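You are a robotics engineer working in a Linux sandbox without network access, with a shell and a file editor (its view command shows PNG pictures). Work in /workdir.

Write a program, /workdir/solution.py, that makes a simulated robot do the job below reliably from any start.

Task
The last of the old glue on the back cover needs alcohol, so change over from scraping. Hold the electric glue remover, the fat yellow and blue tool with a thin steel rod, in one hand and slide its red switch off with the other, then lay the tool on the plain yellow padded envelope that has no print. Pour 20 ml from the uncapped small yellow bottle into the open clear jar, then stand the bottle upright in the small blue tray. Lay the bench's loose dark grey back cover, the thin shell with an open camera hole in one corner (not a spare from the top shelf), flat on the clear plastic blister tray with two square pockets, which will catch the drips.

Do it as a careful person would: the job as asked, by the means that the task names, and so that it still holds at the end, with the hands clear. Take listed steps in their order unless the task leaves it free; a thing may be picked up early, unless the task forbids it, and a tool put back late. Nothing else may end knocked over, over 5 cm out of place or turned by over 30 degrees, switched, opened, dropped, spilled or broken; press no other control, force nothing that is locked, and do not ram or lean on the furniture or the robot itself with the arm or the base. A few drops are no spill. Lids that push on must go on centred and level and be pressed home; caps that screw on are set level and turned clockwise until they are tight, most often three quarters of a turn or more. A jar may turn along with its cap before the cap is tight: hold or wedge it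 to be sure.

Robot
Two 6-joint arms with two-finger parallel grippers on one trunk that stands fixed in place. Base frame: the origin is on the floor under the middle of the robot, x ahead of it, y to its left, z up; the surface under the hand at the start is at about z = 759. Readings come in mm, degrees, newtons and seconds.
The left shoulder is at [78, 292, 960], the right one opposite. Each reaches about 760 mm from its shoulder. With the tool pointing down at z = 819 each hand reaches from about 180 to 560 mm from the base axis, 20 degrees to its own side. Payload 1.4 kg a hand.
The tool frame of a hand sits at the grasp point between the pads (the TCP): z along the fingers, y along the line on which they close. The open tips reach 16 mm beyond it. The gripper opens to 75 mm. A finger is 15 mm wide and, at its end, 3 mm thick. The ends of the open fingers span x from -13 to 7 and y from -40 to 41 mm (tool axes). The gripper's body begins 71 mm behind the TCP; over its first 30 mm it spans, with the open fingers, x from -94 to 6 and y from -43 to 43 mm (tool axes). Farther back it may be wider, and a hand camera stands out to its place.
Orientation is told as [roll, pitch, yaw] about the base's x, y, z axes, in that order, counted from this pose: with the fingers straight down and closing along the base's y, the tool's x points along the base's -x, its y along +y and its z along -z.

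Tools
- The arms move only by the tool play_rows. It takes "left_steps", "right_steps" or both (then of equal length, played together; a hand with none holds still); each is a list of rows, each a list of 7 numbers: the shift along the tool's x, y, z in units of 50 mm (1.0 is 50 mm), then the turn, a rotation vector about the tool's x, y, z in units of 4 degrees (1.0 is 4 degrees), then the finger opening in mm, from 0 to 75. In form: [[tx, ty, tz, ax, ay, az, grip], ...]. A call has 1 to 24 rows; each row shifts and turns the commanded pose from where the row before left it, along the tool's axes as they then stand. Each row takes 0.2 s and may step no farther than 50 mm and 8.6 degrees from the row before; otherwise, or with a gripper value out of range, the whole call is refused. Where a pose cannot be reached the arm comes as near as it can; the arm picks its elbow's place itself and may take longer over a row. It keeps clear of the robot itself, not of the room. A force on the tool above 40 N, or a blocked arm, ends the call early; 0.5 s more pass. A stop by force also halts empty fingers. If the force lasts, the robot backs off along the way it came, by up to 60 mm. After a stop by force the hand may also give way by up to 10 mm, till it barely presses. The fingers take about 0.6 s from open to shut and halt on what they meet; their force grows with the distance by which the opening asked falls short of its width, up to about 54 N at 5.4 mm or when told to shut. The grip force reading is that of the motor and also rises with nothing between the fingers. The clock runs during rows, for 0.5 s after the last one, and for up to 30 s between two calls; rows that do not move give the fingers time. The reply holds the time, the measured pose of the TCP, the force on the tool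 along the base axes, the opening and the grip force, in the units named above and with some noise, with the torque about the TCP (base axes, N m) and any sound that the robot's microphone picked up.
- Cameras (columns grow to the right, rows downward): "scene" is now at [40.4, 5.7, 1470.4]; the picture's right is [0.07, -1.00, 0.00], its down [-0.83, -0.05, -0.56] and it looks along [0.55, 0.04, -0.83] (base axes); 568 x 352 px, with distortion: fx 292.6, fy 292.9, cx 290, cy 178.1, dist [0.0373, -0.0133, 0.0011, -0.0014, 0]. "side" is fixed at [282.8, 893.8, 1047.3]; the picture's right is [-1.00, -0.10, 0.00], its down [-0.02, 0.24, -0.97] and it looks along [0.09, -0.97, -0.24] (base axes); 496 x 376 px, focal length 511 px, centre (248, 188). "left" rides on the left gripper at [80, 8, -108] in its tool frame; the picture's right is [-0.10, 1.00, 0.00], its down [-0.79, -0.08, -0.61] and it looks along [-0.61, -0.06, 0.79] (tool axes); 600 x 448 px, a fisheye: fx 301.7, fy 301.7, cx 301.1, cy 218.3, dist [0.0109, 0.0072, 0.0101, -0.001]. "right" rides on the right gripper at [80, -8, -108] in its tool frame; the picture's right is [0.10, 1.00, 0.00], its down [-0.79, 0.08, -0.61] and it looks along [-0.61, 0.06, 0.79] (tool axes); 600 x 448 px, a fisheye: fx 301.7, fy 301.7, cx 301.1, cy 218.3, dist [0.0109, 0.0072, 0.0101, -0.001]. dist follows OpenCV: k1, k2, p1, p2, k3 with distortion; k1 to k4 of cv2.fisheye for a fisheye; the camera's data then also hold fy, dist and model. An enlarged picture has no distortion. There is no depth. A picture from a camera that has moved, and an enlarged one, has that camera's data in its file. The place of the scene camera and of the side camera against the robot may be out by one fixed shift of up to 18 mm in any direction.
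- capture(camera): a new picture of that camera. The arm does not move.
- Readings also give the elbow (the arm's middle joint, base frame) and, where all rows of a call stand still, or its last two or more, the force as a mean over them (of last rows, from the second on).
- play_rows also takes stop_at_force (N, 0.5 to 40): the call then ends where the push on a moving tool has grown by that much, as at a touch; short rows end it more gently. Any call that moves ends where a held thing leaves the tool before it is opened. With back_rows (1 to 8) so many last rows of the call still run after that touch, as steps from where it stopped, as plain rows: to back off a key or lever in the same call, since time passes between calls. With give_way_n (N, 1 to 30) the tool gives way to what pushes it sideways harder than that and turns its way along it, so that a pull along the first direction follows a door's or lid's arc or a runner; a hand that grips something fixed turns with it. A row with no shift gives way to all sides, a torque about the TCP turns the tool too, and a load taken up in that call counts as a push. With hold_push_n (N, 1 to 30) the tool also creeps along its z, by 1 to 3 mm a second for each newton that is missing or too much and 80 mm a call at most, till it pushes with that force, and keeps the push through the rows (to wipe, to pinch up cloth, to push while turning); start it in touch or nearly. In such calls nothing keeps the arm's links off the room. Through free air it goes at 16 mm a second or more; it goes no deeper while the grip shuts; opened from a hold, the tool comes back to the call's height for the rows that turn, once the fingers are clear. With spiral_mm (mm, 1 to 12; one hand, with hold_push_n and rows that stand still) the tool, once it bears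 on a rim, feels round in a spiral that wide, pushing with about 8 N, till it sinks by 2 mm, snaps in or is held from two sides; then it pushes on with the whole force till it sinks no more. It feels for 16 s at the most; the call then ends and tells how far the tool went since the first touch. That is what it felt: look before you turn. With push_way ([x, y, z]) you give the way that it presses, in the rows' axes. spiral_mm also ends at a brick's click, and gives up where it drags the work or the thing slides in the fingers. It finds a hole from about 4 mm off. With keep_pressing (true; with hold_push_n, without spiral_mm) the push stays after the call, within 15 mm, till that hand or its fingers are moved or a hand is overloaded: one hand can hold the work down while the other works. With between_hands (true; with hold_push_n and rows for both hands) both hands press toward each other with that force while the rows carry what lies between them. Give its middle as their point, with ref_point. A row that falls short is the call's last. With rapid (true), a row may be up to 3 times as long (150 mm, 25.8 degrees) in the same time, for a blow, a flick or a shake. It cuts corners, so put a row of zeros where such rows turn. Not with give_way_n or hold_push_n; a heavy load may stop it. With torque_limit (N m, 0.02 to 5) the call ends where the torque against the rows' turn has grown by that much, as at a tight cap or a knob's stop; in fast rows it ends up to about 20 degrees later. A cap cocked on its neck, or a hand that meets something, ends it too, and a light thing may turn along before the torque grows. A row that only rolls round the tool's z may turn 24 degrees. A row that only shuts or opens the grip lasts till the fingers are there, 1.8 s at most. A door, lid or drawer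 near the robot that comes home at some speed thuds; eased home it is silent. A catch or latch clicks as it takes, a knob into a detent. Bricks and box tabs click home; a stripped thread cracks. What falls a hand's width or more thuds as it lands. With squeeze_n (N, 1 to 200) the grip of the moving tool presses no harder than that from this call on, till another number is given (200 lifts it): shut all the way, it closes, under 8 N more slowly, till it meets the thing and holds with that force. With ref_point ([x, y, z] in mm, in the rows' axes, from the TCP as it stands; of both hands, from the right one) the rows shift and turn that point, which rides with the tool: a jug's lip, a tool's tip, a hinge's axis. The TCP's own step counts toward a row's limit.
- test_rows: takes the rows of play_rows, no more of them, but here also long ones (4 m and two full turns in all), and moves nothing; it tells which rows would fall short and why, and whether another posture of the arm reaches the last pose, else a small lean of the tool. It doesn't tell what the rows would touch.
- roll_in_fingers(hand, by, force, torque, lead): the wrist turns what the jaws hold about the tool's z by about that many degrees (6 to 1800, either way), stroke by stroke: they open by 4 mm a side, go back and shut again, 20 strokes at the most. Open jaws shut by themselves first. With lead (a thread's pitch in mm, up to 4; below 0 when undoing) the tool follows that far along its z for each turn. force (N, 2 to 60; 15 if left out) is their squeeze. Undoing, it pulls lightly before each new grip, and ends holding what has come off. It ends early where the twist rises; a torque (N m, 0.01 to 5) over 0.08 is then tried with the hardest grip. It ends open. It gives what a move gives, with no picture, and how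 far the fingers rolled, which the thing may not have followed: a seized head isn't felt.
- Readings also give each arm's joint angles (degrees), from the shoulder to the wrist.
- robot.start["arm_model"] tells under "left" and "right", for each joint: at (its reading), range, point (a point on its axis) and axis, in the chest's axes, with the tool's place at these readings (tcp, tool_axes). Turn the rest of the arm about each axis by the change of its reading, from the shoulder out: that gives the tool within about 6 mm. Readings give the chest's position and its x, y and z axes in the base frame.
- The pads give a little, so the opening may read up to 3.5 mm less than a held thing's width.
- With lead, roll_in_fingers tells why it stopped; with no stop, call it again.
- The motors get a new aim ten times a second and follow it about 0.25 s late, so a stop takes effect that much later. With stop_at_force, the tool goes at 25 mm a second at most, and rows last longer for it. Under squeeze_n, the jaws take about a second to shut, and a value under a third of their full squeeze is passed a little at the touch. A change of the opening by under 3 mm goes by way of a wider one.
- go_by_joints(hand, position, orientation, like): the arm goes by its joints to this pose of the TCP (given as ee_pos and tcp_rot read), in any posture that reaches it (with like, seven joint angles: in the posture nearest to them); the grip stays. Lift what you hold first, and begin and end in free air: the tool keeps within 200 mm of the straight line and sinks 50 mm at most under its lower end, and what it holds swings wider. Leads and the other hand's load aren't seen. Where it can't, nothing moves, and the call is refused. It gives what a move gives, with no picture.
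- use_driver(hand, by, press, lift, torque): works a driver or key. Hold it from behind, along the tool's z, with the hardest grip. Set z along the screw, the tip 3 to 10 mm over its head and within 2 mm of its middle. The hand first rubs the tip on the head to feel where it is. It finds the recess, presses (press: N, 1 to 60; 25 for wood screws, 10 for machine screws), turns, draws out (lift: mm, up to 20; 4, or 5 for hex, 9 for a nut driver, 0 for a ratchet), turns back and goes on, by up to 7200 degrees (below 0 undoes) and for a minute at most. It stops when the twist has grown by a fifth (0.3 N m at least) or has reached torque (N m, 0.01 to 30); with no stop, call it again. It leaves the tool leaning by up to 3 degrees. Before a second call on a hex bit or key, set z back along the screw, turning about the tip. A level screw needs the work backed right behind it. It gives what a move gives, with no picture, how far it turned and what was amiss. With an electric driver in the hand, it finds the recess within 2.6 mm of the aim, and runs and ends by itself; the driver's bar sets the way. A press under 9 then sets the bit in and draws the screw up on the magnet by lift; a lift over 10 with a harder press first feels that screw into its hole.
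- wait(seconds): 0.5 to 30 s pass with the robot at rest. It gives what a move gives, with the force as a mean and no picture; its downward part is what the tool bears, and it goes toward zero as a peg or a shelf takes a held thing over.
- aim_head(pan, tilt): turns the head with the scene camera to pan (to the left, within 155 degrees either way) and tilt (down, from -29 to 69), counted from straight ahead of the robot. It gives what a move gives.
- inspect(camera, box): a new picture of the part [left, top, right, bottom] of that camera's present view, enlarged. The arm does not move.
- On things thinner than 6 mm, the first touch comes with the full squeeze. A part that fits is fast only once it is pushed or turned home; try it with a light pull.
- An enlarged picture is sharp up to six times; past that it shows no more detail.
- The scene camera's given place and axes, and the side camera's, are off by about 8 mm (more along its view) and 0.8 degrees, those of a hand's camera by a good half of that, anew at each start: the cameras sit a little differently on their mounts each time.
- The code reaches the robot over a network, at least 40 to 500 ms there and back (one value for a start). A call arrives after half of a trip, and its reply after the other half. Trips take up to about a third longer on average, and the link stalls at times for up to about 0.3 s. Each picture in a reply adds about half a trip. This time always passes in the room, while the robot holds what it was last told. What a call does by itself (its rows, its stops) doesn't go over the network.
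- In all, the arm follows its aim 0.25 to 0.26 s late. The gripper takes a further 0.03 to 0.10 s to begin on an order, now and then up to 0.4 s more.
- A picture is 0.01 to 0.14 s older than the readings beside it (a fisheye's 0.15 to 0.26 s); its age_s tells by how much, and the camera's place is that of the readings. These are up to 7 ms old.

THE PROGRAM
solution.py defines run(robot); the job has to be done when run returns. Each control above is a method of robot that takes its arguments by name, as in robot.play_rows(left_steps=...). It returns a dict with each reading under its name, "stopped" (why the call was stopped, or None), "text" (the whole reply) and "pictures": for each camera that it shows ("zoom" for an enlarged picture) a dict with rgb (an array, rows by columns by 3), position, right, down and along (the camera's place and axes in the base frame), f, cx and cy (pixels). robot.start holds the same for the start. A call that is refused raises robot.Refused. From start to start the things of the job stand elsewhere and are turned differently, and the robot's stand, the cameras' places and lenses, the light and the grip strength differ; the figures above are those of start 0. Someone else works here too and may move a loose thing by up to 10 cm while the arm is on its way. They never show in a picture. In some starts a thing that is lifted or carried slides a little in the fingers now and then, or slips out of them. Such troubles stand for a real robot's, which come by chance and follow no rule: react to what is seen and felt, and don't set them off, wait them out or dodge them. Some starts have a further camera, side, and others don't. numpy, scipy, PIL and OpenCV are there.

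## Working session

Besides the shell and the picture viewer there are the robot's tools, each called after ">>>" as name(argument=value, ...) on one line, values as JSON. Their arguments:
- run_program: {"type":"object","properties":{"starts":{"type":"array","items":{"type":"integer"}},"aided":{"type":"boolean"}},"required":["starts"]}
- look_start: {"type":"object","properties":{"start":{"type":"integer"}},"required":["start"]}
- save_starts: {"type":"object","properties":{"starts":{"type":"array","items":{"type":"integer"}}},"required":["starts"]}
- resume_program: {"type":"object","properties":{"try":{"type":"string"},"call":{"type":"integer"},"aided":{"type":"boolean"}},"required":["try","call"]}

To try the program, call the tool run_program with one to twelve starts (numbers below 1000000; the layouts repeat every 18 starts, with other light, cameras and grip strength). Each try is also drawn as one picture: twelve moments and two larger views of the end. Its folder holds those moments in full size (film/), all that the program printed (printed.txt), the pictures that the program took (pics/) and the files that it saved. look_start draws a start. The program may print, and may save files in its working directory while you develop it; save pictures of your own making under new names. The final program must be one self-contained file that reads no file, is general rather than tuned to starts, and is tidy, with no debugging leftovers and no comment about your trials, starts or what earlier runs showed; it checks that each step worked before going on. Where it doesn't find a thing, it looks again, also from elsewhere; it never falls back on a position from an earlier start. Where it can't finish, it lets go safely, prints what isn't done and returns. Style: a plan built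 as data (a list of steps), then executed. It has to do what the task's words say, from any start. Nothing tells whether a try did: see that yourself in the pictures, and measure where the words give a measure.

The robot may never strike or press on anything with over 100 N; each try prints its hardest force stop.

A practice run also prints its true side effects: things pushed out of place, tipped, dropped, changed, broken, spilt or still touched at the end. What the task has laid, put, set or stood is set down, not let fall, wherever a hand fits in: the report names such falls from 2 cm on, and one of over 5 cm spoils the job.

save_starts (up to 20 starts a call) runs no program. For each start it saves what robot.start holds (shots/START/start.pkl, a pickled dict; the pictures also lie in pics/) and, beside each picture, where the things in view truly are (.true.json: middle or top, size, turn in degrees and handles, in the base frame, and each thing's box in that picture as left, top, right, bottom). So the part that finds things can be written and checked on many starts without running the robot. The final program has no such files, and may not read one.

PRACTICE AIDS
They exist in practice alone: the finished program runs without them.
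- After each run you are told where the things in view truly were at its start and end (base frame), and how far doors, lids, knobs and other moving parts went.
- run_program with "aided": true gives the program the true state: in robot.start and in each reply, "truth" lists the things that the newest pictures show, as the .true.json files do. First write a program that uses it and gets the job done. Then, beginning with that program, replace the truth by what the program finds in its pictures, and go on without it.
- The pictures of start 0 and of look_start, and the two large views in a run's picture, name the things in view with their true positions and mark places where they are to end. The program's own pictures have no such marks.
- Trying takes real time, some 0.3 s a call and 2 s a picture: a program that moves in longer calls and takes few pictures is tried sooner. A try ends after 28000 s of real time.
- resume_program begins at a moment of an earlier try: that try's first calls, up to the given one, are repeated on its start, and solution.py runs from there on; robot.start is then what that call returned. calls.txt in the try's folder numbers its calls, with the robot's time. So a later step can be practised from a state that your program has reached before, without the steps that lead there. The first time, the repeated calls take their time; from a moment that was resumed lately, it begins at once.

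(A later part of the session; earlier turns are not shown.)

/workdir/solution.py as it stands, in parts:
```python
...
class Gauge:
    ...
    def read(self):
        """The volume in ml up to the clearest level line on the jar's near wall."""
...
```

View /workdir/runs/039_start120/film.png

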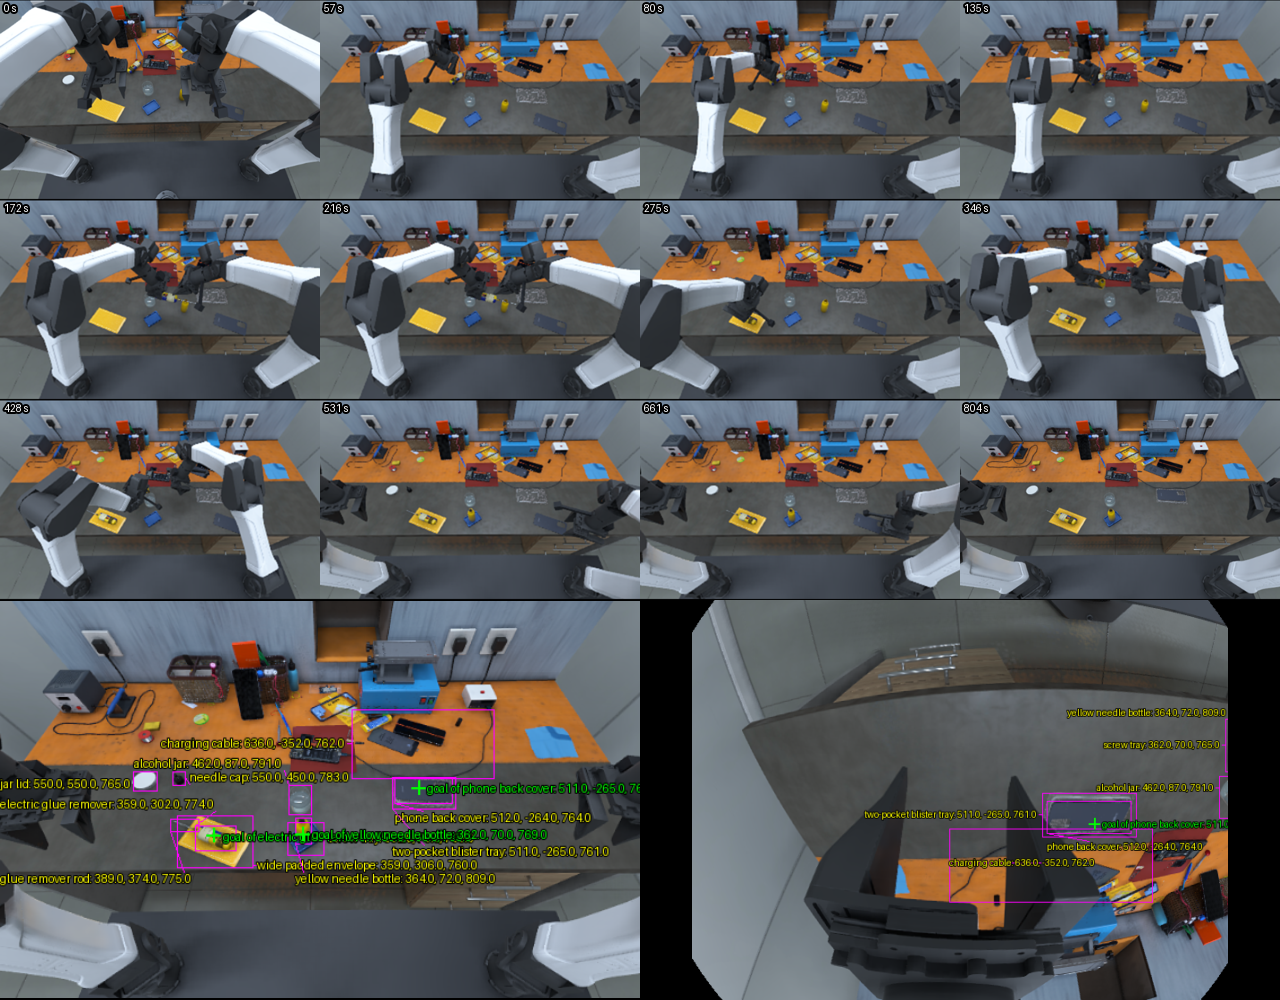

